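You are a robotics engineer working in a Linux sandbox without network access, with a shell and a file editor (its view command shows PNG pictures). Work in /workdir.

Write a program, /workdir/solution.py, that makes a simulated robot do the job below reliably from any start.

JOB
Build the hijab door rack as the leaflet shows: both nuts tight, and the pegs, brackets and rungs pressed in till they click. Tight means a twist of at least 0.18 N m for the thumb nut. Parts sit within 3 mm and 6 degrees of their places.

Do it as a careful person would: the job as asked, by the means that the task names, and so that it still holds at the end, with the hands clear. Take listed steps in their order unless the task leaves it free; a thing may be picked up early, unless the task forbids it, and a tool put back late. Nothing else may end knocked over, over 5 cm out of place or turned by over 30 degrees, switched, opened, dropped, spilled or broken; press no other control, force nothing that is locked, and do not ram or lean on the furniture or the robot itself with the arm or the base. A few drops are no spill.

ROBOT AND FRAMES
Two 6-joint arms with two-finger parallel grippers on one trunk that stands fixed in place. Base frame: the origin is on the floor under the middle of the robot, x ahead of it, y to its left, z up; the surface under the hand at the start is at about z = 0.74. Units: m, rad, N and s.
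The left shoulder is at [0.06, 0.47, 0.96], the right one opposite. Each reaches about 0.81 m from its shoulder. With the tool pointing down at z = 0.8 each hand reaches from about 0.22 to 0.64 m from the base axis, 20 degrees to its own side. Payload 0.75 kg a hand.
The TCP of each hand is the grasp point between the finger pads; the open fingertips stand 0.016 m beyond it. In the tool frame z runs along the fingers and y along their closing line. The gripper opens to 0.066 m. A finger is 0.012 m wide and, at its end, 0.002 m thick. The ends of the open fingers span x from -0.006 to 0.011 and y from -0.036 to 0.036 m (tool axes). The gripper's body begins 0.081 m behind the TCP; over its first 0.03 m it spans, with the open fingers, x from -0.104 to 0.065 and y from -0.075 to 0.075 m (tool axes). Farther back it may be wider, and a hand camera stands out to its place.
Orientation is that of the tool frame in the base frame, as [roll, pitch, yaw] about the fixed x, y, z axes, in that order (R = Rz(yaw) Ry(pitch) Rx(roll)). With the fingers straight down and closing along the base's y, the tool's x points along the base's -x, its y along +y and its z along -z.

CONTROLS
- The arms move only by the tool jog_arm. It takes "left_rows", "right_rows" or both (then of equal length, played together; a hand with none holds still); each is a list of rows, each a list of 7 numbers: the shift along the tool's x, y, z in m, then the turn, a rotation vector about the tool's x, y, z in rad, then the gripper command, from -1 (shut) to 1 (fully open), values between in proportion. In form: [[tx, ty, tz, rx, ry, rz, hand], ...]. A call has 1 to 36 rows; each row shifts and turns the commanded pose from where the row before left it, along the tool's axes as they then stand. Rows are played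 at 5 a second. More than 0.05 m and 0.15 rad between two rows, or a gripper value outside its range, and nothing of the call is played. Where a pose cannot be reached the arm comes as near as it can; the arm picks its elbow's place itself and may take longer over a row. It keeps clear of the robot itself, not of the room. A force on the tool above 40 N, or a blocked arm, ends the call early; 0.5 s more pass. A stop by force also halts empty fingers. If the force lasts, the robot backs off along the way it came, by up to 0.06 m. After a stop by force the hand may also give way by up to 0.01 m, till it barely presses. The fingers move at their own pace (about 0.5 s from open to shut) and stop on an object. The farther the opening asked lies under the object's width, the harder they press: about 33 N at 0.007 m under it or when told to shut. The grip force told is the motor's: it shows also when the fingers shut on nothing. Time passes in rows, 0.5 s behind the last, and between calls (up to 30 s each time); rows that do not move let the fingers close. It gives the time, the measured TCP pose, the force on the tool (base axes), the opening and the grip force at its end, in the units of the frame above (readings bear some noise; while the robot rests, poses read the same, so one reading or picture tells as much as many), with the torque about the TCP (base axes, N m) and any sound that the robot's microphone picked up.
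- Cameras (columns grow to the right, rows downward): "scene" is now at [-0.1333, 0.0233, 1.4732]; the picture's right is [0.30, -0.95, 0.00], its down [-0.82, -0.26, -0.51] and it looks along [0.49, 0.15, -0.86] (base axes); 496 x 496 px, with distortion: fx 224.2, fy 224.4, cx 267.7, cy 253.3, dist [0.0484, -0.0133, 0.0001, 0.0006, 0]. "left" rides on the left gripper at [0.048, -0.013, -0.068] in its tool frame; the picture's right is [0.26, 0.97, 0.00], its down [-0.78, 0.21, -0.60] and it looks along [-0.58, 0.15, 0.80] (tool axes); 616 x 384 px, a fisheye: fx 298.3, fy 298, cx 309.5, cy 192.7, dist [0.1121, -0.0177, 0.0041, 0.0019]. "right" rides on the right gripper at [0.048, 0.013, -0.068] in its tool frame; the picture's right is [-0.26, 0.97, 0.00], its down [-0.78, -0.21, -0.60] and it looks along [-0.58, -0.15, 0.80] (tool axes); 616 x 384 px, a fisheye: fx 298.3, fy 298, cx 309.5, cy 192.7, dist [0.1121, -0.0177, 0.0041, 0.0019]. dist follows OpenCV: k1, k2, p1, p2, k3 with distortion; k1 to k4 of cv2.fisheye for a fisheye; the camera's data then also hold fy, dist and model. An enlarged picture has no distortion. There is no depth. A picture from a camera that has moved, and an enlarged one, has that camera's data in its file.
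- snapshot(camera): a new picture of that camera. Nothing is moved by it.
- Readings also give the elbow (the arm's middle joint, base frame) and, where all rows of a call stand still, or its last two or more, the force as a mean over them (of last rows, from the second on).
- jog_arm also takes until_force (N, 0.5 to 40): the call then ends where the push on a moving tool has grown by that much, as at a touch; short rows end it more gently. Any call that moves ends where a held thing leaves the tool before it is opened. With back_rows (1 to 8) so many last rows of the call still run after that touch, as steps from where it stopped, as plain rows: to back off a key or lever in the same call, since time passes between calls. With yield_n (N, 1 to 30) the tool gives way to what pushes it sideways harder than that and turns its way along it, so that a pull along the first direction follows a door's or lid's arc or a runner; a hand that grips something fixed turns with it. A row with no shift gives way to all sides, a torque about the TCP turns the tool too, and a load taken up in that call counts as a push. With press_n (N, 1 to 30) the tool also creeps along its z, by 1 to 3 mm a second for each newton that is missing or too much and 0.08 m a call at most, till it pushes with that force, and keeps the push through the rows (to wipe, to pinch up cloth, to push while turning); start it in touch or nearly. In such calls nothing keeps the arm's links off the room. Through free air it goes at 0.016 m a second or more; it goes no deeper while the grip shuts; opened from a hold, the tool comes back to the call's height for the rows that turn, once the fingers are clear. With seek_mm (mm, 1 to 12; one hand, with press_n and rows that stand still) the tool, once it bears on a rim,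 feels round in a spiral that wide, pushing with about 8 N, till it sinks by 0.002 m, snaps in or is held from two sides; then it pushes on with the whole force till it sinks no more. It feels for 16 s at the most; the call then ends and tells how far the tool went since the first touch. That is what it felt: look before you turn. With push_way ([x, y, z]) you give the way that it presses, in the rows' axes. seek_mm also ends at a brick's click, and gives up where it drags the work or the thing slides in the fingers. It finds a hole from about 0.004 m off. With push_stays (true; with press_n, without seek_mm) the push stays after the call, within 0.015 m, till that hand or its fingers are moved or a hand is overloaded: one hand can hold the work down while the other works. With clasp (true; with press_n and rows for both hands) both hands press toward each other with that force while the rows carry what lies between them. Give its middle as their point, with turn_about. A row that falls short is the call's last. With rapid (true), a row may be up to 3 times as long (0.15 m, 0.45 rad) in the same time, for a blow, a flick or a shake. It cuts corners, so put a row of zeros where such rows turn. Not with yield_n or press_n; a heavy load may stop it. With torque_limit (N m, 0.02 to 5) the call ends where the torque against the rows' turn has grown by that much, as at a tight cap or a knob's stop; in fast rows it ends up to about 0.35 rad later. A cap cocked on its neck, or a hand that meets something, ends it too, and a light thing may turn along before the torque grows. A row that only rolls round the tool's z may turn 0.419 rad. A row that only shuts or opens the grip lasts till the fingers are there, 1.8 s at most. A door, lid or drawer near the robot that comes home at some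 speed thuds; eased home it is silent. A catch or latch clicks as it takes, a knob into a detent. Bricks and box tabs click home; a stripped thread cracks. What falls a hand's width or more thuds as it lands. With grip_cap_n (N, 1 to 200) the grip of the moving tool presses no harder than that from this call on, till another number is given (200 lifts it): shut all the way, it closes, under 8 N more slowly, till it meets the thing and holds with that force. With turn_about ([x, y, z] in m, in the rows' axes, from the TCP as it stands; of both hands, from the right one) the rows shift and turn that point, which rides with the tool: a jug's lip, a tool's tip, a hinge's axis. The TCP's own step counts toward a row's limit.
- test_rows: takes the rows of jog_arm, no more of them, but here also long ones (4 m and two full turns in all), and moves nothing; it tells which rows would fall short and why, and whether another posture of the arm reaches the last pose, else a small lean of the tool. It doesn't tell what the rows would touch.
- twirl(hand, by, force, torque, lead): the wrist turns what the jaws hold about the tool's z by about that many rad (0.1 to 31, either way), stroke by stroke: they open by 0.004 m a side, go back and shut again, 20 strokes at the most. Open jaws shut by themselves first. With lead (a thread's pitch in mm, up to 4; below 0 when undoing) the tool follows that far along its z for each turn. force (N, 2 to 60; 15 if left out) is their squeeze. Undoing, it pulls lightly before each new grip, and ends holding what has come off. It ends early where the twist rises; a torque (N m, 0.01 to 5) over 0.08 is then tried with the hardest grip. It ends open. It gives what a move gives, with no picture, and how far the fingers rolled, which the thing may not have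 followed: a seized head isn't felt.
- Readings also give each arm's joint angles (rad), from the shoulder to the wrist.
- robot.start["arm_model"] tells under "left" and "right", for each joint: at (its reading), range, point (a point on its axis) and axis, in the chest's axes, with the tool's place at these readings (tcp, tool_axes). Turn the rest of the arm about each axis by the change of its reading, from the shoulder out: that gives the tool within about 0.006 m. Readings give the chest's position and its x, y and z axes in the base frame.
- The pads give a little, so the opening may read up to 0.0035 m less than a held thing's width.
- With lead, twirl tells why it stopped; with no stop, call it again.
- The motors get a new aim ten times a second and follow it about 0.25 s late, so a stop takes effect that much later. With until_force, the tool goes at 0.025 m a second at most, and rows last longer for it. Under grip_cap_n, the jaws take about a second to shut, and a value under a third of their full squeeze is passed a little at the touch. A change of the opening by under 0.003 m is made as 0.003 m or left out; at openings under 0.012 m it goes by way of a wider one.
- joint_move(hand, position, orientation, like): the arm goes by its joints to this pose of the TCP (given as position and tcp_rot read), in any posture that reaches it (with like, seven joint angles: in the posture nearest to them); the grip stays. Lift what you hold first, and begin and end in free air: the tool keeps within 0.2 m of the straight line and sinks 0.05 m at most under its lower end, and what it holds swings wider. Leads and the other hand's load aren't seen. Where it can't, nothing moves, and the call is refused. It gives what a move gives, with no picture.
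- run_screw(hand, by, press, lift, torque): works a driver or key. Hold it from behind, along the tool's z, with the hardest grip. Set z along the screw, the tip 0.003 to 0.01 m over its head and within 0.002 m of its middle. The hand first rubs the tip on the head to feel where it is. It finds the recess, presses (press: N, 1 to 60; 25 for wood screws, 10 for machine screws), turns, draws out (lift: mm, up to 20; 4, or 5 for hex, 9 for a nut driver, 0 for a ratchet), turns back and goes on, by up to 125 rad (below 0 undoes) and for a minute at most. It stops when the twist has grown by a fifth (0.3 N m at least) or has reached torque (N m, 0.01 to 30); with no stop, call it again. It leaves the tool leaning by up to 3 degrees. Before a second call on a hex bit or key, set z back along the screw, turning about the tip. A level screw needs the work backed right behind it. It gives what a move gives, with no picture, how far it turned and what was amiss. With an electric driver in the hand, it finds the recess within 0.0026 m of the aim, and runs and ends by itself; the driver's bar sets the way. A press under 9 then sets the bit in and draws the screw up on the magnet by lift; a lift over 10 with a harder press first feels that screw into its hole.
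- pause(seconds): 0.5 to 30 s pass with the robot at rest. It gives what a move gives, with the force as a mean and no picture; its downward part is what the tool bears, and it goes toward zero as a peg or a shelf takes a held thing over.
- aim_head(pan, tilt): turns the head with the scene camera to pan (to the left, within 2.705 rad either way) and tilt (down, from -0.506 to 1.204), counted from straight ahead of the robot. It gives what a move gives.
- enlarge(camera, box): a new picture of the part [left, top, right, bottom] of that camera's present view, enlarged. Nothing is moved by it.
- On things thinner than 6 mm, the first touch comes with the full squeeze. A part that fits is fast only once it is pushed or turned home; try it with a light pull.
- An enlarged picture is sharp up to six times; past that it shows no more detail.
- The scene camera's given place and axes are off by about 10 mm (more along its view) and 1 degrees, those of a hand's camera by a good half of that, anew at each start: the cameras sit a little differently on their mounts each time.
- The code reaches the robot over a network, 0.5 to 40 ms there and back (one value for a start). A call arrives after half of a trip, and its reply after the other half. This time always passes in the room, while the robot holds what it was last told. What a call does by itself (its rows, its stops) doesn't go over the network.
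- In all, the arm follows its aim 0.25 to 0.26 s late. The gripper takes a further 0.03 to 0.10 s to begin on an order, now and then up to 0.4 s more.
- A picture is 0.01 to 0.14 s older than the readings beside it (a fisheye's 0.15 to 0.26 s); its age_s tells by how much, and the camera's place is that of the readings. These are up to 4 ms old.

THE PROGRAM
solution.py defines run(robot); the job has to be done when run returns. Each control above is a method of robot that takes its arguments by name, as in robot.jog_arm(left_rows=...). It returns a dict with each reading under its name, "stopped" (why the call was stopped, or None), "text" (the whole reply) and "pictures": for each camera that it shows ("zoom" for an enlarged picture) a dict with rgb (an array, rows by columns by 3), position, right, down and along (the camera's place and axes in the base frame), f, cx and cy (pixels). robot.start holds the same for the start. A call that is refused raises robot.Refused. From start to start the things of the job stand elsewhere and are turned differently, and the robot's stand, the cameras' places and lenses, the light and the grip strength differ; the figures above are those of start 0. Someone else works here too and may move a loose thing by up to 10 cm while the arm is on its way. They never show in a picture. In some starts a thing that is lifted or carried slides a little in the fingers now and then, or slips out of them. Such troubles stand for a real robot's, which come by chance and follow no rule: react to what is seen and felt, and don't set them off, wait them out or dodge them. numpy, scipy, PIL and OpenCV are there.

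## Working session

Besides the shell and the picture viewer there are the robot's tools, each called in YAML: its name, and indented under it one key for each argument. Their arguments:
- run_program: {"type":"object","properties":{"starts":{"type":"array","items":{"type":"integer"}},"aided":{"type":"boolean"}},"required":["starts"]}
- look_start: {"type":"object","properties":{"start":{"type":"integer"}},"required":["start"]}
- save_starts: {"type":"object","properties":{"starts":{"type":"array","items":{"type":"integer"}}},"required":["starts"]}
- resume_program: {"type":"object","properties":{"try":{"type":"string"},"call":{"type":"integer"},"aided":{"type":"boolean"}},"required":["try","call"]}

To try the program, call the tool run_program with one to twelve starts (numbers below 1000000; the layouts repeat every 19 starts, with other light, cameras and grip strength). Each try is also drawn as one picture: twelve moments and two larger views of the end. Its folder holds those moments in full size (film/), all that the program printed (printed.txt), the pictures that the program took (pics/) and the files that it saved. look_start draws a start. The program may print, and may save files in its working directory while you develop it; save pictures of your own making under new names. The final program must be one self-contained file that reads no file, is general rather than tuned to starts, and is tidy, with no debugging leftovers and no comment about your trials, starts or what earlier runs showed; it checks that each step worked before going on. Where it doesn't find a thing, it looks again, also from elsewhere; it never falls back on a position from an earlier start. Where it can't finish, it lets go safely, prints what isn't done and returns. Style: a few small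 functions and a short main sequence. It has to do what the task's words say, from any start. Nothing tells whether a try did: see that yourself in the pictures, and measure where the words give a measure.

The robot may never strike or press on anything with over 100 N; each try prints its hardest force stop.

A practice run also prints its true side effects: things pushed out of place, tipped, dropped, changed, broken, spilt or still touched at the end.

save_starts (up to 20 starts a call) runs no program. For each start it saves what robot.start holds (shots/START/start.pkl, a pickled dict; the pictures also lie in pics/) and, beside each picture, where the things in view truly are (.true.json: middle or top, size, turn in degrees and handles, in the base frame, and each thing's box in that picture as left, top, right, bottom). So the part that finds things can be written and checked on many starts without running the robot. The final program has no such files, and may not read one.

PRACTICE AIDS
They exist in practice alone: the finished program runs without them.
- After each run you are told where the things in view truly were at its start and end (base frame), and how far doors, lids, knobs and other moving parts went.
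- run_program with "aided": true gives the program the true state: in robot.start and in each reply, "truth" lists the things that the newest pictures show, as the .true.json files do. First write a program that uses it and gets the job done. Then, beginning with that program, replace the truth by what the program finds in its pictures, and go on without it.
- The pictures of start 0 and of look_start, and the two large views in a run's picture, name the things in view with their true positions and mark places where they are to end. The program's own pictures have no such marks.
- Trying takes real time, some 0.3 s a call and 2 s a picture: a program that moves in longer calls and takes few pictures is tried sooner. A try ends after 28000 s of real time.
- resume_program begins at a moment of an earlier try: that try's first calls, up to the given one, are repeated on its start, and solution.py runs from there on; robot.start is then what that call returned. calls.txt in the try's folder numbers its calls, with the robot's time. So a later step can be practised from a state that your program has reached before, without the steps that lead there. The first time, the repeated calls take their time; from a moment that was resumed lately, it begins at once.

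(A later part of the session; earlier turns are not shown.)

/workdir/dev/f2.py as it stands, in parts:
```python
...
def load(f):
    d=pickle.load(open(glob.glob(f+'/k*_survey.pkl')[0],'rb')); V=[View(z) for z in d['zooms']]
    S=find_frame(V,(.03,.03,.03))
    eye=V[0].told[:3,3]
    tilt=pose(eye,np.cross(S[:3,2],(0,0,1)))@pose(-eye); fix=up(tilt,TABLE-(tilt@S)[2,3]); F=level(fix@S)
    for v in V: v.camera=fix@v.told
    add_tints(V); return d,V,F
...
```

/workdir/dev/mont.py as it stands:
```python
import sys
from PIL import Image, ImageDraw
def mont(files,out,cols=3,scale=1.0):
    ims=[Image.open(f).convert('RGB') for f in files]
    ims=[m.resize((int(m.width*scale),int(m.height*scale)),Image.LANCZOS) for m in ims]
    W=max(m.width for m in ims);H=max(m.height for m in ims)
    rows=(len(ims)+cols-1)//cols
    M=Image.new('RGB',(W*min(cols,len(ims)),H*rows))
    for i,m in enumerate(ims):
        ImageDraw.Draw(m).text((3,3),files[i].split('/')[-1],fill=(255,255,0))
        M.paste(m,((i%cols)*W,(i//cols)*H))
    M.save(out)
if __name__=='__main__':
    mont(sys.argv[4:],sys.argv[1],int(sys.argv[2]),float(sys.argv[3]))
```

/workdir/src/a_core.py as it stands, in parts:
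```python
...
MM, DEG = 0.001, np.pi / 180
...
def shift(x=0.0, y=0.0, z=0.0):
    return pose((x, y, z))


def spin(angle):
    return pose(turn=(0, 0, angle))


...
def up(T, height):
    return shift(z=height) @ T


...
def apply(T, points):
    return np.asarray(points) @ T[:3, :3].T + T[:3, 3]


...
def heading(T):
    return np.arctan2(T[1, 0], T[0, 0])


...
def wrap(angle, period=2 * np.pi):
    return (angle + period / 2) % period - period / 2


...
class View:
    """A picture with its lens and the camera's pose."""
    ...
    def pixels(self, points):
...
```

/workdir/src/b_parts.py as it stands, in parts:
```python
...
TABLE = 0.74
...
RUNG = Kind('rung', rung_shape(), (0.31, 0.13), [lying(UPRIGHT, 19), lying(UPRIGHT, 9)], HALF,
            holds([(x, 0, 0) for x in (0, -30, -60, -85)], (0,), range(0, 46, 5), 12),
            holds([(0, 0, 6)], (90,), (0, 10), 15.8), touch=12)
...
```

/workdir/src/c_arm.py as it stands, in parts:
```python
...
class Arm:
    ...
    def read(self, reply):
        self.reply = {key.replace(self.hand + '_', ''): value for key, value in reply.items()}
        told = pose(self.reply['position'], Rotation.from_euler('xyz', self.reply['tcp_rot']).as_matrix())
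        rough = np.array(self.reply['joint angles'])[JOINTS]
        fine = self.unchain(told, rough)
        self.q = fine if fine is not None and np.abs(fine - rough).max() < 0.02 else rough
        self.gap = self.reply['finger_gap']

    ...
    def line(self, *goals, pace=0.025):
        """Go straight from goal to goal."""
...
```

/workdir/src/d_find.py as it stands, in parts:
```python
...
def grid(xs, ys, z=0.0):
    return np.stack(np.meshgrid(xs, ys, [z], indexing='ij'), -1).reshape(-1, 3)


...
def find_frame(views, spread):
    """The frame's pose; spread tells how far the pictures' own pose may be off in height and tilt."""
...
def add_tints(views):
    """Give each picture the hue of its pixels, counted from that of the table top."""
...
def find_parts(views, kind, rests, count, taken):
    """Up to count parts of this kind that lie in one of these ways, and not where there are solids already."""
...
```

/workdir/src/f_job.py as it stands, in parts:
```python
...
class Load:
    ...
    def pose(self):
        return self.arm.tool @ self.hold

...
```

```bash
cd /workdir; grep -v "stops so far" runs/034_start0/notes.txt | grep -E "TRY|DONE|TROUBLE|twists|lies|FETCH|STAGE|holding|frame moved|gripped|>>" | cut -c1-220; grep "stops so far" runs/034_start0/notes.txt | grep -v "None" | cut -c1-300 | head
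```

```text
[51] frame moved [1.22 2.44 0.   0.   0.   0.66]
[76] FETCH plate left 0.03 [0.61 0.57 0.75] [0.5  0.37 0.75] 0.00
[85] gripped 22.70 24.00 [-0.89 -0.64 -0.46  0.32 -0.24 -0.22]
[113] TRY plate 0 1.78
[120] lies plate 0.88 [-0.4   0.23  0.44  0.34  1.88 -0.46]
[120] DONE 0 plate 162.40
[120] FETCH plate left 0.71 [0.51 0.57 0.75] [0.5  0.07 0.75] 10.00
[135] gripped 22.70 24.00 [ 0.08  0.02 -0.14 -0.16 -0.14  0.14]
[147] TRY plate 0 2.31
[154] lies plate 0.86 [-0.25 -0.19  1.09 -0.3   0.03 -0.37]
[154] DONE 1 plate 196.80
[154] FETCH nut left 0.08 [0.33 0.42 0.74] [0.49 0.37 0.76] 0.00
[163] gripped 24.80 27.18 [-0.38  0.98 -0.66 -0.56 -0.1   1.18]
[181] TRY nut 0 6.21
[197] holding [-1.23 -1.8  -0.04] [2.1, 1.0, 7.1]
[201] lies nut 0.86 [-0.84  0.33  5.37  0.65  0.11  2.19]
[214] lies nut 0.86 [-0.68  0.2   5.27  0.09  0.48 -2.77]
[223] lies nut 0.86 [-0.69  0.24  4.36 -0.13  0.45  3.07]
[231] lies nut 0.86 [-0.91  0.34  3.23  0.37  0.9  -8.18]
[240] lies nut 0.86 [-0.56  0.26  2.7   0.3   0.13 -3.81]
[248] lies nut 0.86 [-0.84  0.29  1.7   0.06  0.9   2.41]
[257] lies nut 0.88 [-0.68  0.45  0.92  0.77  0.16 -8.55]
[287] lies nut 0.88 [-0.71  0.34  0.01  0.48  0.23 -4.71]
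[299] twists [ 0.    0.    0.01 -0.02  0.01  0.05  0.08  0.15  0.19  0.26  0.35] [0.07 0.09 0.08 0.15 0.13 0.07 0.1  0.13]
[303] lies nut 0.87 [ 0.19  0.63 -0.37  0.96 -0.47  9.02]
[306] DONE 2 nut 394.40
[306] FETCH nut left 1.86 [0.32 0.51 0.74] [0.49 0.08 0.76] 0.00
[317] gripped 26.20 27.18 [ 0.1  -0.66  0.88 -0.36 -0.14  0.83]
[332] TRY nut 0 6.22
[348] holding [-0.92 -1.26 -0.78] [0.4, 0.2, 4.3]
[352] lies nut 0.89 [-0.89  0.06  5.7   0.26  0.93 -0.65]
[367] lies nut 0.80 [-0.85  0.07  5.3   0.22  0.77  1.5 ]
[380] lies nut 0.83 [-0.75  0.08  4.52 -0.1   0.37 -8.76]
[389] lies nut 0.87 [-0.69  0.25  3.76  0.81  0.14 -5.74]
[400] lies nut 0.81 [-0.93  0.28  2.76  0.7   1.15  0.93]
[408] lies nut 0.86 [-0.86  0.24  1.9   0.62  0.78 -9.44]
[416] lies nut 0.85 [-0.68  0.22  1.33  0.51  0.29 -4.81]
[433] lies nut 0.86 [-0.65  0.16  0.45 -0.05  0.19  3.42]
[447] twists [ 0.    0.   -0.02 -0.01  0.01  0.03  0.08  0.23  0.3   0.23  0.3   0.46] [0.07 0.09 0.12 0.12 0.09 0.07 0.03 0.11]
[451] lies nut 0.89 [ 0.1   1.12 -1.29  1.26 -0.34  2.42]
[454] DONE 3 nut 602.90
[473] frame moved [-0.09  1.57  0.    0.    0.   -0.08]
[473] FETCH peg left 0.40 [0.6  0.43 0.75] [0.51 0.11 0.75] 10.00
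[482] gripped 19.60 20.00 [ 0.09 -0.26 -1.15  0.11 -0.41 -0.54]
[507] TRY peg 0 6.20
[514] lies peg 0.72 [-0.37  0.15  6.62 -0.22 -1.03 -0.07]
[522]   >> jog_arm None ['heard: snap']
[527] lies peg 0.74 [-0.22 -0.13  1.08  1.18 -1.09 -0.04]
[527] DONE 4 peg 687.30
[527] FETCH peg left 0.01 [0.55 0.44 0.75] [0.51 0.16 0.75] 0.00
[540] gripped 19.20 20.00 [-0.11 -0.22 -0.92  0.22 -0.42 -0.8 ]
[557] TRY peg 0 6.16
[564] lies peg 0.77 [-0.27  0.14  7.   -0.68  0.27  2.08]
[572]   >> jog_arm None ['heard: snap']
[577] lies peg 0.73 [-0.1  -0.07  1.34  0.12 -0.03  0.02]
[577] DONE 5 peg 735.30
[577] FETCH peg left 0.00 [0.5  0.45 0.75] [0.51 0.21 0.75] 0.00
[587] gripped 19.20 20.00 [-0.62  0.22  0.55  0.11 -0.39 -0.65]
[599] TRY peg 0 5.78
[606] lies peg 0.77 [-0.32 -0.1   6.92  0.19  0.01 -0.02]
[614]   >> jog_arm None ['heard: snap']
[619] lies peg 0.77 [-0.18 -0.02  1.25  0.06 -0.39  1.48]
[619] DONE 6 peg 775.70
[619] FETCH peg left 0.00 [0.44 0.45 0.75] [0.51 0.26 0.75] 0.00
[631] gripped 19.20 20.00 [-0.56  0.1   1.49 -0.22  0.06 -0.  ]
[644] TRY peg 0 5.79
[651] lies peg 0.76 [-0.25 -0.06  6.27 -0.14 -0.7   0.15]
[659]   >> jog_arm None ['heard: snap']
[664] lies peg 0.77 [-0.3  -0.22  1.52 -0.28 -1.04  2.14]
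[664] DONE 7 peg 820.90
[664] FETCH peg left 0.01 [0.39 0.46 0.75] [0.51 0.31 0.75] 0.00
[676] gripped 19.60 20.00 [ 0.03  1.21  0.08 -0.65 -0.24  0.13]
[688] TRY peg 0 6.59
[695] lies peg 0.74 [-0.02 -0.59  7.39  1.28  1.3  -0.32]
[703]   >> jog_arm None ['heard: snap']
[708] lies peg 0.78 [-0.02 -0.37  1.79  1.63  1.32 -0.08]
[708] DONE 8 peg 862.70
[708] STAGE bracket right 2.34 [ 0.63 -0.17  0.74] [0.32 0.11 0.74] 20.00
[719] gripped 14.70 16.00 [ 1.22 -0.11 -0.45  0.3   0.01  0.03]
[730] FETCH bracket left 0.59 [0.32 0.11 0.74] [0.44 0.36 0.75] 0.00
[740] gripped 14.70 16.00 [-0.41  0.72  0.19 -0.06  0.54  0.24]
[752] TRY bracket 0 1.86
[766] TRY bracket 1 2.60
[784] TRY bracket 2 2.02
[799] TRY bracket 3 2.62
[806] lies bracket 0.73 [-0.19  0.04  2.17 -0.23  0.13  0.54]
[813]   >> jog_arm None ['heard: snap']
[818] lies bracket 0.72 [-0.09 -0.08  0.63 -0.33  0.07  0.31]
[818] DONE 9 bracket 991.50
[818] STAGE bracket right 1.80 [ 0.57 -0.18  0.74] [0.32 0.11 0.74] 20.00
[840] gripped 14.70 16.00 [ 0.98 -2.03 -0.22  0.61 -0.04 -0.25]
[853] FETCH bracket left 0.61 [0.32 0.11 0.74] [0.37 0.36 0.75] 0.00
[867] gripped 14.70 16.00 [-0.41  0.55  0.64  0.22  0.1  -0.17]
[881] TRY bracket 0 2.26
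[888] lies bracket 0.71 [ 0.02  0.29  1.87 -0.19  0.09  1.2 ]
[895]   >> jog_arm None ['heard: snap']
[900] lies bracket 0.70 [-0.31  0.25  1.22 -0.62  0.16  0.78]
[900] DONE 10 bracket 1093.00
[900] STAGE bracket right 2.24 [ 0.51 -0.18  0.74] [0.32 0.11 0.74] 20.00
[911] gripped 25.20 26.00 [ 0.21  1.37  1.23 -0.15  0.22 -0.42]
[923] FETCH bracket left 0.40 [0.32 0.11 0.74] [0.3  0.36 0.75] 5.00
[933] gripped 14.70 16.00 [ 1.21  1.3   1.38 -0.6   0.5  -0.07]
[945] TRY bracket 0 2.01
[952] lies bracket 0.76 [-0.31  0.44  1.9  -0.17  0.11 -0.87]
[958]   >> jog_arm None ['heard: snap']
[963] lies bracket 0.75 [-0.15  0.72  0.95 -0.23  0.1  -0.61]
[963] DONE 11 bracket 1180.60
[963] FETCH bracket right 3.83 [ 0.37 -0.17  0.74] [0.44 0.06 0.75] 25.00
[979] gripped 25.20 26.00 [ 0.24  0.59 -0.19 -0.11  0.05 -0.3 ]
[997] TRY bracket 0 1.66
[1004] lies bracket 0.80 [-0.46  0.4   1.59  0.07  0.01 -0.1 ]
[1015]   >> jog_arm None ['heard: snap']
[1020] lies bracket 0.80 [-0.21  0.08  0.41  0.01  0.02 -0.16]
[1020] DONE 12 bracket 1185.90
[1020] FETCH bracket right 1.70 [ 0.5  -0.14  0.74] [0.37 0.06 0.75] 15.00
[1030] gripped 25.20 26.00 [ 0.48 -0.14  0.71  0.33  0.24 -0.58]
[1044] TRY bracket 0 1.73
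[1051] lies bracket 0.85 [-0.1  -0.13  1.78  0.1   0.09  0.02]
[1062]   >> jog_arm None ['heard: snap']
[1067] lies bracket 0.84 [-0.34 -0.18  0.54  0.11  0.14  1.56]
[1067] DONE 13 bracket 1185.90
[1067] FETCH bracket right 0.83 [ 0.46 -0.2   0.74] [0.31 0.06 0.75] 5.00
[1077] gripped 25.20 26.00 [-0.14 -0.44  0.64 -0.11 -0.82  0.62]
[1092] TRY bracket 0 9.68
[1107] TRY bracket 1 1.73
[1114] lies bracket 0.81 [-0.25  0.31  1.91 -0.23  0.03  0.58]
[1122]   >> jog_arm None ['heard: snap']
[1127] lies bracket 0.79 [-0.34  0.36  0.3  -0.15  0.03 -0.11]
[1127] DONE 14 bracket 1185.90
[1127] FETCH rung left 1.41 [ 0.47 -0.    0.76] [0.43 0.21 0.79] 5.00
[1163] gripped 9.80 12.00 [-4.43 -5.88 -8.85  1.15  0.14 -0.67]
[1164]   >> jog_arm stopped in row 4 (left hand): the held thing left the tool; the commanded pose is now the measured one ['stopped in row 4 (left hand): the held thing left the tool; the commanded pose is now the measu
[1164] TROUBLE stopped in row 4 (left hand): the held thing left the tool; the commanded pose is now the measured one ['    ~~~~~~~~~~~^^^^^^^', '    ~~~~~~~~~~^^', '<run_path>.Trouble: stopped in row 4 (left hand): the 
[1183] FETCH rung left 1.63 [ 0.47 -0.01  0.76] [0.43 0.21 0.79] 10.00
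[1222] TROUBLE stopped in row 1 (left hand): the force on the tool passed its limit at 40 N (the readings are from after the stop); the commanded pose is now the measured one ['    ~~~~~~~~^^^', '    ~~~~~~~~~~^^', '<run
[1242] FETCH rung left 1.83 [ 0.47 -0.01  0.76] [0.43 0.21 0.79] 10.00
[1258] TROUBLE stopped in row 1 (left hand): the force on the tool passed its limit at 40 N (the readings are from after the stop); the commanded pose is now the measured one ['    ~~~~~~~~^^^', '    ~~~~~~~~~~^^', '<run
[1278] FETCH rung left 2.08 [ 0.47 -0.01  0.76] [0.43 0.21 0.79] 10.00
[1324] gripped 18.20 12.00 [-4.28 -3.46 -5.8   1.16 -0.17 -1.19]
[1324] TROUBLE the rung is not in the fingers ['    ~~~~~^^^^^^^^^^^^^^^^^^^', '    ~~~~^^^^^^^^^^^^^^^^^^^^^', '<run_path>.Trouble: the rung is not in the fingers']
[1344] FETCH rung left 2.09 [ 0.47 -0.01  0.76] [0.43 0.21 0.79] 10.00
[1390] gripped 9.80 12.00 [-3.72 -2.21 -6.31  0.45 -0.86 -0.48]
[1392] TROUBLE stopped in row 6 (left hand): the held thing left the tool; the commanded pose is now the measured one ['    ~~~~~~~~~~~^^^^^^^', '    ~~~~~~~~~~^^', '<run_path>.Trouble: stopped in row 6 (left hand): the 
[1411] FETCH rung left 1.55 [ 0.46 -0.01  0.76] [0.43 0.21 0.79] 10.00
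[1440] gripped 9.80 12.00 [-3.1  -2.38 -5.83  0.52 -0.81 -0.23]
[1441] TROUBLE stopped in row 4 (left hand): the held thing left the tool; the commanded pose is now the measured one ['    ~~~~~~~~~~~^^^^^^^', '    ~~~~~~~~~~^^', '<run_path>.Trouble: stopped in row 4 (left hand): the 
[1222]   >> jog_arm stopped in row 1 (left hand): the force on the tool passed its limit at 40 N (the readings are from after the stop); the commanded pose is now the measured one ['stops so far: 1, the hardest at 40 N', 'stopped in row 1 (left hand): the force on the tool passed its limit at 40 N (
[1258]   >> jog_arm stopped in row 1 (left hand): the force on the tool passed its limit at 40 N (the readings are from after the stop); the commanded pose is now the measured one ['stops so far: 2, the hardest at 40 N', 'stopped in row 1 (left hand): the force on the tool passed its limit at 40 N (
[1392]   >> jog_arm stopped in row 6 (left hand): the held thing left the tool; the commanded pose is now the measured one ['stops so far: 2, the hardest at 40 N', 'stopped in row 6 (left hand): the held thing left the tool; the commanded pose is now the measured one']
[1441]   >> jog_arm stopped in row 4 (left hand): the held thing left the tool; the commanded pose is now the measured one ['stops so far: 2, the hardest at 40 N', 'stopped in row 4 (left hand): the held thing left the tool; the commanded pose is now the measured one']
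```

```bash
cd /workdir; grep -v "stops so far" runs/034_start0/notes.txt | awk -F'[][]' '$2>=1127 && $2<=1225' | cut -c1-200; ls runs/034_start0 | grep -E "^v11[2-9]|^v12[0-2]"; grep -v "stops so far" runs/034_start0/notes.txt | awk -F'[][]' '$2>=740 && $2<=806' | cut -c1-200
```

```text
[1127]   locate 0.85 819 [ 0.11 -0.34  0.23  0.    0.08  0.05]
[1127]   locate 0.79 194 [-0.34  0.36 -0.7  -0.15  0.03 -0.11]
[1127] lies bracket 0.79 [-0.34  0.36  0.3  -0.15  0.03 -0.11]
[1127] DONE 14 bracket 1185.90
[1127] FETCH rung left 1.41 [ 0.47 -0.    0.76] [0.43 0.21 0.79] 5.00
[1131]   locate 0.71 373 [ 3.33  0.65 -3.47 -0.23 -0.8  -0.2 ]
[1141]   land 9.37 [ -1.69   1.88 -22.29]
[1151]   land 9.28 [ -1.24   1.62 -22.18]
[1161]   land 9.23 [ -1.5    1.25 -21.88]
[1163] gripped 9.80 12.00 [-4.43 -5.88 -8.85  1.15  0.14 -0.67]
[1164]   >> jog_arm stopped in row 4 (left hand): the held thing left the tool; the commanded pose is now the measured one ['stopped in row 4 (left hand): the held thing left the tool; the commanded p
[1164] TROUBLE stopped in row 4 (left hand): the held thing left the tool; the commanded pose is now the measured one ['    ~~~~~~~~~~~^^^^^^^', '    ~~~~~~~~~~^^', '<run_path>.Trouble: stopped in row
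[1178] frame found 0.73 [399.27 209.48 740.3   -0.02   0.01 -89.18]
[1183] frame found 0.73 [399.27 209.47 740.28  -0.02   0.02 -89.18]
[1183]   part rung 0.80 [470.59  -6.26 759.  ] 1.00 2.23
[1183]   part rung 0.31 [238.37 -35.87 759.  ] 1.00 90.30
[1183] FETCH rung left 1.63 [ 0.47 -0.01  0.76] [0.43 0.21 0.79] 10.00
[1187]   locate 0.74 377 [ 5.65  0.49 -3.9  -0.03 -0.84 -0.12]
[1190]   locate 0.74 374 [ 1.87  0.4  -1.43 -0.64 -0.3  -0.1 ]
[1200]   land 11.57 [ -1.32   1.7  -24.5 ]
[1210]   land 11.57 [ -1.36   1.71 -24.68]
[1220]   land 11.53 [ -1.17   1.67 -24.55]
[1222] TROUBLE stopped in row 1 (left hand): the force on the tool passed its limit at 40 N (the readings are from after the stop); the commanded pose is now the measured one ['    ~~~~~~~~^^^', '    
v1127_frame.jpg
v1127_lies.jpg
v1131_loose.jpg
v1183_stock0.jpg
v1183_stock1.jpg
v1183_stock2.jpg
v1187_loose.jpg
v1190_loose.jpg
[740] gripped 14.70 16.00 [-0.41  0.72  0.19 -0.06  0.54  0.24]
[744]   locate 0.77 264 [ 0.07 -0.01  0.38 -0.39  0.23 -0.29]
[744]   locate 0.78 283 [-0.63  0.03  0.09 -0.43  0.08 -0.27]
[748]   land 3.75 [ 0.17 -0.32  1.25]
[750]   feel 7.05 [-0.05 -1.01  3.55]
[751]   feel 3.55 [-0.38 -1.81  1.86]
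[752] TRY bracket 0 1.86
[754]   locate 0.77 263 [ 0.01 -0.02 -0.02  0.1  -0.04  0.04]
[754]   locate 0.75 104 [ 2.99  0.45 -1.35  0.04 -0.26  0.71]
[754]   in? [ 0.16 -4.58  3.19]
[758]   locate 0.76 264 [ 0.01  0.01 -0.04 -0.04  0.03 -0.04]
[758]   locate 0.81 322 [-4.51 -0.01 -0.73  0.05 -0.31 -0.16]
[762]   land 3.08 [0.36 0.1  1.92]
[764]   feel 7.27 [-0.35 -1.55  3.69]
[765]   feel 3.69 [ 0.04 -1.45  2.79]
[766] TRY bracket 1 2.60
[768]   locate 0.77 263 [ 0.   -0.02  0.01  0.08  0.02  0.02]
[768]   locate 0.72 102 [ 3.21  0.04 -0.28 -0.   -0.03  0.19]
[768]   in? [ 0.13 -3.92  1.96]
[772]   locate 0.75 264 [-0.01 -0.    0.02  0.04  0.08  0.04]
[772]   locate 0.79 285 [-4.69 -0.37 -0.27 -0.22 -0.11 -0.05]
[777]   land 0.36 [1.   0.6  1.64]
[781]   land 2.91 [ 0.7  -0.53  2.09]
[783]   feel 6.99 [-0.24 -1.64  2.23]
[784] TRY bracket 2 2.02
[786]   locate 0.76 264 [ 0.01  0.01 -0.02 -0.01 -0.08 -0.04]
[786]   locate 0.75 102 [ 3.01  0.36 -0.23  0.01 -0.03  0.26]
[786]   in? [ 0.25 -4.    1.78]
[790]   locate 0.75 264 [-0.02  0.03  0.05  0.04  0.08  0.03]
[790]   locate 0.77 290 [-4.36  0.42 -0.87 -0.   -0.37  0.17]
[795]   land 0.34 [ 0.74 -0.27  1.66]
[797]   feel 7.66 [ 0.16 -0.55  3.95]
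[798]   feel 3.95 [-0.06 -0.67  2.64]
[799] TRY bracket 3 2.62
[801]   locate 0.75 263 [ 0.01 -0.04 -0.01  0.06 -0.03  0.12]
[801]   locate 0.72 77 [ 0.   -0.1  -0.27 -0.    0.01  0.04]
[801]   in? [-0.07 -0.53  1.9 ]
[806]   locate 0.73 1020 [-0.16 -0.41 -0.18 -0.18  0.01 -0.19]
[806]   locate 0.73 179 [-0.19  0.03  1.17 -0.23  0.13  0.54]
[806] lies bracket 0.73 [-0.19  0.04  2.17 -0.23  0.13  0.54]
```

View /workdir/runs/034_start0/v1131_loose.jpg

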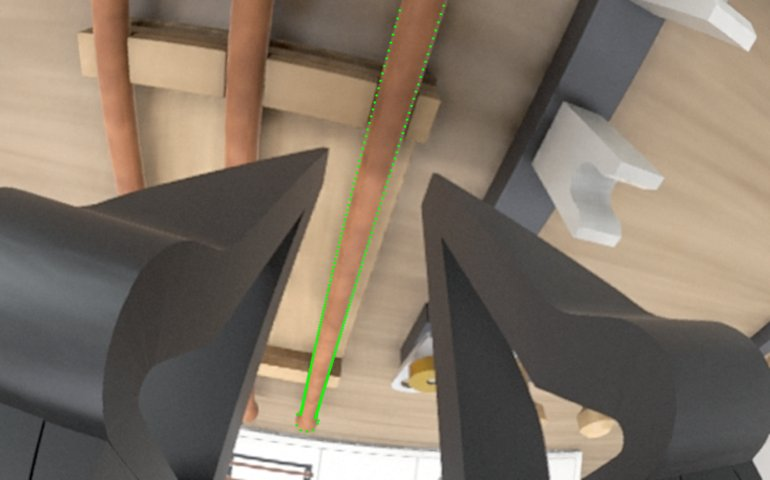

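View /workdir/runs/034_start0/v1183_stock0.jpg

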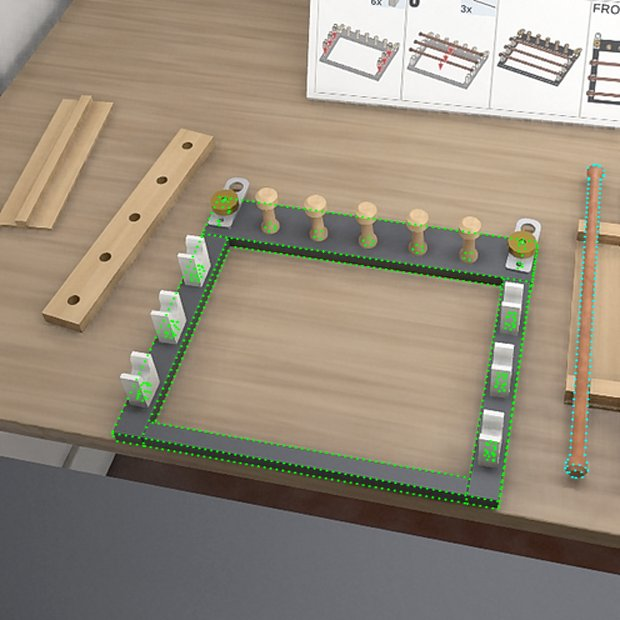

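View /workdir/runs/034_start0/v0754_frame.jpg

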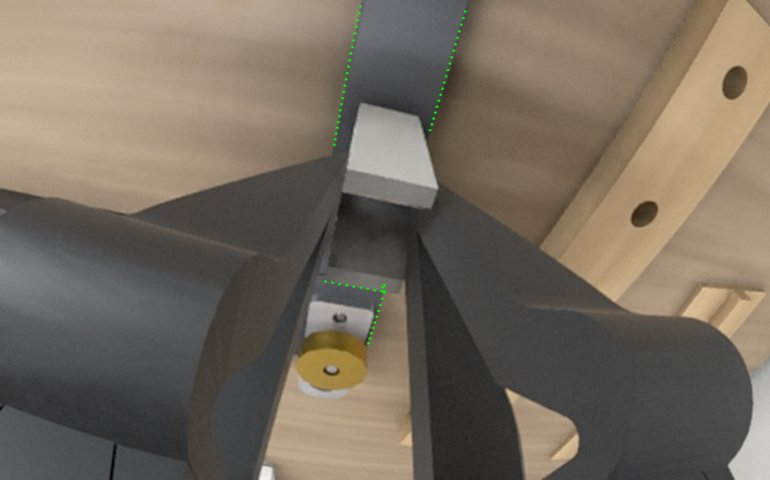

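```bash
cd /workdir; cat dev/lib.py dev/mock.py; python3 - <<'E'
import json,glob
for s in range(19):
    f=glob.glob(f'shots/{s}/pics/*scene.true.json')[0]
    d=json.load(open(f))
    th=d if isinstance(d,list) else d.get('things',d)
    if s==0: print([t['name'] for t in th]); print([t for t in th if 'rung' in t['name']][:2])
    print(s,[(t['name'][:9],[round(v*1000) for v in (t.get('middle') or t.get('top'))],t.get('turn')) for t in th if 'rung' in t['name']])
E
```

```text
import sys,pickle,json,glob,time
exec(''.join(open(f).read() for f in sorted(glob.glob('/workdir/src/*.py'))))
exec(open('/workdir/dev/harness.py').read().split('_run = run')[0])
def load_pic(path):
    d=json.load(open(path[:-4]+'.json')); d['rgb']=cv2.imread(path)[...,::-1].copy(); return d
def arm_from(d):
    a=Arm.__new__(Arm); a.__dict__.update(d); return a
def draw(view,items,scale=1.,gamma=.7):
    im=(255*(np.ascontiguousarray(view.rgb)/255.)**gamma).astype(np.uint8)
    im=cv2.resize(im,None,fx=scale,fy=scale,interpolation=cv2.INTER_CUBIC)
    for k,(shape,T,*c) in enumerate(items):
        p,_=view.samples(shape,T,6.0/scale)
        for u,v in (view.pixels(apply(T,p))+.5)*scale-.5:
            cv2.circle(im,(int(round(u*16)),int(round(v*16))),10,c[0] if c else (0,255,0),-1,cv2.LINE_AA,4)
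    return np.ascontiguousarray(im[...,::-1])
exec(open('/workdir/dev/lib.py').read())
class Rb:
    class Refused(Exception): pass
class V:
    blinds=[]; camera=np.eye(4)
show=lambda *a,**k:None; save=lambda *a:None
def call(self,control,**o):
    self.reply.update(stopped=None,text='',time_s=0.,ft_torque=[0,0,.5 if getattr(self,'slow',0) else .07],contact_force=[0,0,0])
    if hasattr(self,'plan'): self.q=self.plan
    if self.opening>0: self.gap=self.was=self.opening
    elif self.gap==self.was: self.gap=.05 if self.was==OPEN else .026 if self.was==.042 else self.was-SLACK
    self.slow=1
Arm.call=call
def bear(self,forces,point):
    if B.load and forces[0][2]<-3: self.line(up(self.goal,-.002))
Arm.bear=bear
def press(self,t): self.snaps+=1
Arm.press=press
def look(self): v=V(); v.blinds=[]; return v
Arm.look=look
def locate(view,shape,T,pivot,spread,**k): return (pivot if sys._getframe(1).f_code.co_name=='inspect' else T),1.
def survey(b): b.use(None)
def find_missing(*a): pass
def persist(b,step,*d): return step(b,*d)
for s in map(int,sys.argv[1:]):
    r=Rb(); r.start=pickle.load(open(f'/workdir/shots/{s}/start.pkl','rb')); th={}; _NOTES.clear(); t0=time.time()
    for f in glob.glob(f'/workdir/shots/{s}/pics/*.true.json'):
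        for t in json.load(open(f))['things']: th[(t['name'],tuple(t['centre']))]=t
    g=lambda n,dz=0:[shift(*t['centre'][:2],t['foot_top_z'][0]+dz)@spin(t['yaw']*DEG) for t in th.values() if t['name']==n]
    B=Bench(r); B.frame=g('rack frame')[0]; B.edge=.215 if s==15 else .25; B.clutter=np.array([[.39,-.27,.76]])
    P=sorted(g('scarf peg',.011),key=lambda T:T[0,3]); P.append(pose((P[3]-P[2])[:3,3])@P[3])
    B.loose=[Part(PLATE,T) for T in g('hanging plate')]+[Part(PEG,T) for T in P]+[Part(BRACKET,T) for T in g('rung bracket')]+[Part(RUNG,T) for T in g('rung',.009)]+[Part(NUT,shift(x,y,TABLE)) for x,y in((.3,.55),(.36,.52))]
    for a in (B.left,B.right): a.was=0; a.travel(PARK[a.hand])
    try: draw_frame(B); A=B.frame[:2,3]; build(B,0); end='ok'
    except Trouble as e: end='TROUBLE '+str(e)+' '+str([f.name for f in _tb.extract_tb(e.__traceback__)][3:])
    w=[l.split() for l in _NOTES if 'FETCH' in l or 'STAGE' in l]
    print(s,f'{time.time()-t0:.0f}s',A,B.frame[:2,3],end,' '.join(f'{"S" if l[1]=="STAGE" else l[2][:2]}{l[3][0].upper()}{float(l[4]):.0f}/{float(l[-1]):.0f}' for l in w if l[2]!='nut' and (l[2]!='peg' or float(l[4])>3)),flush=True)
    if end!="ok" and len(sys.argv)<3:
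        for kind,T in B.loose:
            if kind is STEPS[len(B.fitted)][0]:
                for arm in (B.left,B.right):
                    c=choose(arm,kind.grips,[T@kind.turns],B.dots(T),100); st=min(arm.strain(T@kind.turns@g).min() for g,_ in kind.grips)
                    print('    ',kind.name,T[:2,3],round(heading(T)/DEG),arm.hand,'bound',round(st,1),c and (round(c.strain,1),round(np.arccos(-c.grip[2,2])/DEG),round(c.opening/MM)))
                    if not c and st<40:
                        for g,o in kind.grips:
                            for S in T@kind.turns:
                                W=S@g
                                if arm.strain(W[None])[0]<25:
                                    q=arm.unchain(W,arm.rest); near=apply(inv(W),B.dots(T))
                                    print('       ',apply(g,[0,0,.012])/MM,round(np.arccos(-g[2,2])/DEG),round(arm.strain(W[None])[0],1),q,arm.reaches(W),[(round((apply(W,s.corners)[:,2].min()-TABLE)/MM),round(s.depth(near).min()/MM)) for s in BODY.solids+finger_shape(o).solids])
['rack frame', 'hanging plate', 'hanging plate', 'rung bracket', 'rung bracket', 'rung bracket', 'rung bracket', 'rung bracket', 'rung bracket', 'rung', 'rung', 'rung', 'scarf peg', 'scarf peg', 'scarf peg', 'scarf peg']
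[{'name': 'rung bracket', 'centre': [0.448, -0.211, 0.761], 'size': [0.016, 0.026, 0.042], 'yaw': -89.0, 'tilt': 0, 'foot_top_z': [0.74, 0.782], 'box': [365, 234, 373, 246]}, {'name': 'rung bracket', 'centre': [0.359, -0.174, 0.761], 'size': [0.016, 0.026, 0.042], 'yaw': -100.0, 'tilt': 0, 'foot_top_z': [0.74, 0.782], 'box': [352, 251, 362, 263]}]Traceback (most recent call last):
  File "<stdin>", line 7, in <module>
TypeError: 'NoneType' object is not iterable
```

```bash
cd /workdir; python3 - <<'E'
import json,glob
import numpy as np
for s in range(19):
    th={}
    for f in glob.glob(f'shots/{s}/pics/*.true.json'):
        for t in json.load(open(f))['things']: th[(t['name'],tuple(t['centre']))]=t
    if s==0: print(set(t['name'] for t in th.values()))
    print(s,[([round(v*1000) for v in t['centre'][:2]],t['yaw']) for t in th.values() if t['name']=='rung'],[(t['name'],t['centre'],t['size'],t['yaw']) for t in th.values() if 'rest' in t['name']], [(t['centre'][:2],t['yaw']) for t in th.values() if 'frame' in t['name']])
E
ls runs/034_start0 | grep -v "^v" | head -50; cat runs/034_start0/printed.txt | head -30
```

```text
{'rack frame', 'rung', 'scarf peg', 'rung bracket', 'hanging plate'}
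0 [([455, -9], 1.0), ([456, -57], 1.0), ([456, -105], 1.0)] [] [([0.501, 0.216], -87.0)]
1 [([462, 8], -1.0), ([461, -40], -1.0), ([460, -88], -1.0)] [] [([0.461, 0.211], -89.0)]
2 [([453, 18], 1.0), ([454, -30], 1.0), ([455, -78], 1.0)] [] [([0.441, 0.232], -87.0)]
3 [([518, 3], -2.0), ([516, -45], -2.0), ([514, -93], -2.0)] [] [([0.458, 0.213], -85.0)]
4 [([569, 20], -1.0), ([568, -27], -1.0), ([568, -75], -1.0)] [] [([0.488, 0.224], -91.0)]
5 [([465, 3], 0.0), ([465, -45], 0.0), ([465, -93], 0.0)] [] [([0.484, 0.203], -87.0)]
6 [([438, -6], 3.0), ([440, -54], 3.0), ([442, -102], 3.0)] [] [([0.464, 0.217], -96.0)]
7 [([440, -6], -1.0), ([439, -54], -1.0), ([438, -102], -1.0)] [] [([0.462, 0.219], -85.0)]
8 [([447, 13], -4.0), ([444, -34], -4.0), ([441, -82], -4.0)] [] [([0.508, 0.222], -92.0)]
9 [([475, -2], 0.0), ([475, -50], 0.0), ([475, -98], 0.0)] [] [([0.453, 0.222], -80.0)]
10 [([447, -8], 0.0), ([447, -56], 0.0), ([447, -104], 0.0)] [] [([0.49, 0.227], -92.0)]
11 [([472, 8], -1.0), ([471, -40], -1.0), ([470, -88], -1.0)] [] [([0.513, 0.209], -90.0)]
12 [([500, 4], 1.0), ([500, -44], 1.0), ([501, -92], 1.0)] [] [([0.487, 0.218], -99.0)]
13 [([465, 3], 0.0), ([465, -45], 0.0), ([465, -93], 0.0)] [] [([0.469, 0.211], -95.0)]
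14 [([465, 3], 0.0), ([465, -45], 0.0), ([465, -93], 0.0)] [] [([0.414, 0.199], -89.0)]
15 [([455, -32], 4.0), ([459, -80], 4.0), ([462, -128], 4.0)] [] [([0.411, 0.178], -89.0)]
16 [([464, 0], -2.0), ([462, -48], -2.0), ([461, -96], -2.0)] [] [([0.519, 0.223], -92.0)]
17 [([490, 27], 1.0), ([490, -21], 1.0), ([491, -69], 1.0)] [] [([0.486, 0.226], -92.0)]
18 [([445, -2], 5.0), ([449, -50], 5.0), ([453, -98], 5.0)] [] [([0.427, 0.226], -82.0)]
calls.txt
film
film.png
k0007_survey.pkl
k0032_survey.pkl
k0051_survey.pkl
k0076_state0.pkl
k0076_survey.pkl
k0120_state1.pkl
k0154_state2.pkl
k0306_state3.pkl
k0454_state4.pkl
k0473_survey.pkl
k0527_state5.pkl
k0577_state6.pkl
k0619_state7.pkl
k0664_state8.pkl
k0708_state9.pkl
k0818_state10.pkl
k0900_state11.pkl
k0963_state12.pkl
k1020_state13.pkl
k1067_state14.pkl
k1127_state15.pkl
k1178_survey.pkl
k1183_survey.pkl
k1237_survey.pkl
k1242_survey.pkl
k1273_survey.pkl
k1278_survey.pkl
k1339_survey.pkl
k1344_survey.pkl
k1406_survey.pkl
k1411_survey.pkl
log.pkl
notes.txt
pics
printed.txt
solution.py
not done: stopped in row 4 (left hand): the held thing left the tool; the commanded pose is now the measured one
```

```bash
cd /workdir; cat > dev/r1.py <<'E'
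exec(open('/workdir/dev/lib.py').read())
out=[]
for run in sys.argv[1:]:
    d=pickle.load(open(sorted(glob.glob(f'runs/{run}/k*_survey.pkl'))[0],'rb'))
    views=[View(p) for p in d['zooms']]
    T=find_frame(views,(0.03,0.03,0.03)); eye=views[0].told[:3,3]
    tilt=pose(eye,np.cross(T[:3,2],(0,0,1)))@pose(-eye); L=up(tilt,TABLE-(tilt@T)[2,3])
    for v in views: v.camera=L@v.told
    add_tints(views)
    R=sorted(find_parts(views,RUNG,RUNG.rests[:1],3,[]),key=lambda T:T[1,3])
    M=shift(*R[1][:2,3],TABLE)@spin(wrap(heading(R[1]),np.pi))
    # orthophoto at z = 19
    v=views[2]
    for z in (19,):
        P=apply(M,grid(np.arange(.2,-.2,-.0005),np.arange(.1,-.1,-.0005),z*MM)); uv=v.pixels(P).reshape(800,400,2).astype(np.float32)
        im=cv2.remap(v.rgb,uv,None,cv2.INTER_CUBIC)[...,::-1].copy()
        for k in range(0,800,40): cv2.line(im,(0,k),(20,k),(0,0,255)); cv2.putText(im,str(200-k//2),(22,k+4),0,.4,(0,0,255))
        for k in range(0,400,40): cv2.line(im,(k,0),(k,20),(0,0,255)); cv2.putText(im,str(100-k//2),(k,32),0,.4,(0,0,255))
        out.append(im)
cv2.imwrite('/tmp/o.png',np.hstack(out))
E
python3 dev/r1.py 034_start0 034_start18
```

```text
(no output)
```

View /tmp/o.png

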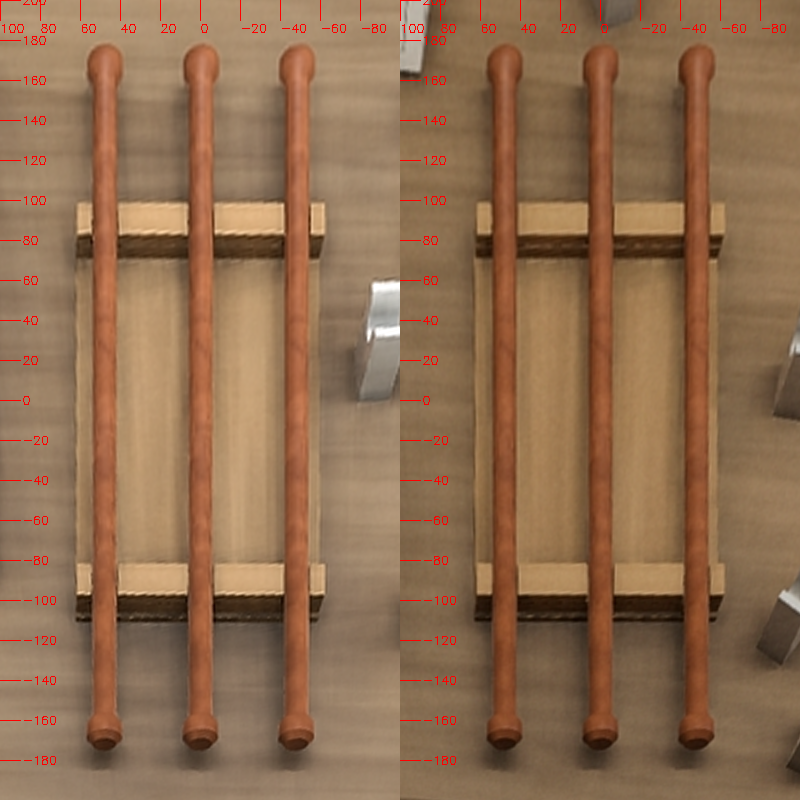

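```bash
cd /workdir; ls runs/034_start0/v0007* runs/034_start18/v0007*; python3 dev/mont.py /tmp/o.png 2 1 runs/034_start0/v0007_stock1.jpg runs/034_start18/v0007_stock1.jpg; python3 - <<'E'
import json,glob
for s in range(19):
    th={}
    for f in glob.glob(f'shots/{s}/pics/*.true.json'):
        for t in json.load(open(f))['things']: th[(t['name'],tuple(t['centre']))]=t
    print(s,[([round(v*1000) for v in t['centre'][:2]],t['yaw']) for t in th.values() if t['name']=='hanging plate'])
E
grep -v "stops so" runs/034_start15/notes.txt | cut -c1-300 | head; grep -E "TROUBLE|learn|frame moved" runs/034_start18/notes.txt | cut -c1-200 | head -20
```

```text
runs/034_start0/v0007_stock0.jpg
runs/034_start0/v0007_stock1.jpg
runs/034_start0/v0007_stock2.jpg
runs/034_start18/v0007_stock0.jpg
runs/034_start18/v0007_stock1.jpg
runs/034_start18/v0007_stock2.jpg
0 [([499, 559], -85.0), ([596, 568], -85.0)]
1 [([466, 555], -93.0), ([564, 549], -93.0)]
2 [([539, 539], -90.0), ([637, 539], -90.0)]
3 [([482, 528], -77.0), ([578, 550], -77.0)]
4 [([492, 543], -77.0), ([587, 565], -77.0)]
5 [([461, 574], -84.0), ([559, 584], -84.0)]
6 [([489, 575], -94.0), ([587, 568], -94.0)]
7 [([494, 565], -91.0), ([592, 563], -91.0)]
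8 [([591, 542], -92.0), ([689, 539], -92.0)]
9 [([460, 564], -92.0), ([558, 561], -92.0)]
10 [([524, 551], -97.0), ([622, 540], -97.0)]
11 [([507, 588], -107.0), ([601, 559], -107.0)]
12 [([495, 564], -92.0), ([593, 561], -92.0)]
13 [([462, 542], -85.0), ([559, 551], -85.0)]
14 [([479, 568], -90.0), ([577, 567], -90.0)]
15 [([427, 507], -66.0), ([516, 547], -66.0)]
16 [([476, 545], -80.0), ([573, 562], -80.0)]
17 [([488, 567], -99.0), ([585, 552], -99.0)]
18 [([525, 580], -101.0), ([621, 560], -101.0)]
[0]   locate 0.78 608 [ 3.41  1.98 -3.17 -0.48  0.03  0.4 ]
[1] Traceback (most recent call last):
  File "solution.py", line 1543, in run
    _run(robot)
    ~~~~^^^^^^^
  File "solution.py", line 1431, in run
    arm.travel(PARK[arm.hand])
    ~~~~~~~~~~^^^^^^^^^^^^^^^^
  File "solution.py", line 585, in travel
    self.go_on()
[10] learn [ 1.54  0.09 -0.02] [ 0.02 -0.01 -0.01  0.54  0.2  -0.12 -2.14 -0.13 -0.93] res [0. 0. 0. 0. 0. 0.]
[13] learn [ 3.75 -0.29 -0.08] [-0.05  0.02 -0.01  0.8  -0.06  0.25 -2.22 -0.16 -0.61] res [0.07 0.12 0.08 0.07 0.15 0.13]
[16] learn [ 3.66 -0.36 -0.11] [-0.05  0.02 -0.01  0.79 -0.06  0.26 -2.23 -0.16 -0.6 ] res [0.07 0.11 0.08 0.07 0.14 0.12]
[19] learn [ 3.24 -1.94 -0.7 ] [-0.05 -0.01 -0.01  0.53 -0.18  0.32 -2.21 -0.09 -0.86] res [0.15 0.13 0.09 0.07 0.13 0.13]
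[22] learn [ 2.26 -1.92 -0.63] [-0.05  0.01 -0.01  0.44 -0.07  0.15 -2.23 -0.03 -0.93] res [0.12 0.23 0.06 0.09 0.18 0.14]
[25] learn [ 2.34 -2.05 -0.6 ] [-0.03  0.02 -0.01  0.45 -0.11  0.19 -2.25 -0.06 -0.93] res [0.13 0.24 0.08 0.15 0.25 0.15]
[51] frame moved [-1.06  2.63  0.    0.    0.    0.4 ]
[51] TROUBLE the right arm cannot reach there ['    ~~~~~~~~~~^^^^^^^^^^^^^^^^^^^^^^^^^^^^^^^^^^^^^^^^^^^^^^^^^^^^^^^^^^^^^^^^^^^^^^^^^^^^^^^^^^^^^^^^^^^^^^^^^^^^', '                         ~~~~~~~~~
[66] TROUBLE the right arm cannot reach there ['    ~~~~~~~~~~^^^^^^^^^^^^^^^^^^^^^^^^^^^^^^^^^^^^^^^^^^^^^^^^^^^^^^^^^^^^^^^^^^^^^^^^^^^^^^^^^^^^^^^^^^^^^^^^^^^^', '                         ~~~~~~~~~
[81] TROUBLE the right arm cannot reach there ['    ~~~~~~~~~~^^^^^^^^^^^^^^^^^^^^^^^^^^^^^^^^^^^^^^^^^^^^^^^^^^^^^^^^^^^^^^^^^^^^^^^^^^^^^^^^^^^^^^^^^^^^^^^^^^^^', '                         ~~~~~~~~~
[96] TROUBLE the right arm cannot reach there ['    ~~~~~~~~~~^^^^^^^^^^^^^^^^^^^^^^^^^^^^^^^^^^^^^^^^^^^^^^^^^^^^^^^^^^^^^^^^^^^^^^^^^^^^^^^^^^^^^^^^^^^^^^^^^^^^', '                         ~~~~~~~~~
[111] TROUBLE the right arm cannot reach there ['    ~~~~~~~~~~^^^^^^^^^^^^^^^^^^^^^^^^^^^^^^^^^^^^^^^^^^^^^^^^^^^^^^^^^^^^^^^^^^^^^^^^^^^^^^^^^^^^^^^^^^^^^^^^^^^^', '                         ~~~~~~~~
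[126] TROUBLE the right arm cannot reach there ['    ~~~~~~~~~~^^^^^^^^^^^^^^^^^^^^^^^^^^^^^^^^^^^^^^^^^^^^^^^^^^^^^^^^^^^^^^^^^^^^^^^^^^^^^^^^^^^^^^^^^^^^^^^^^^^^', '                         ~~~~~~~~
```

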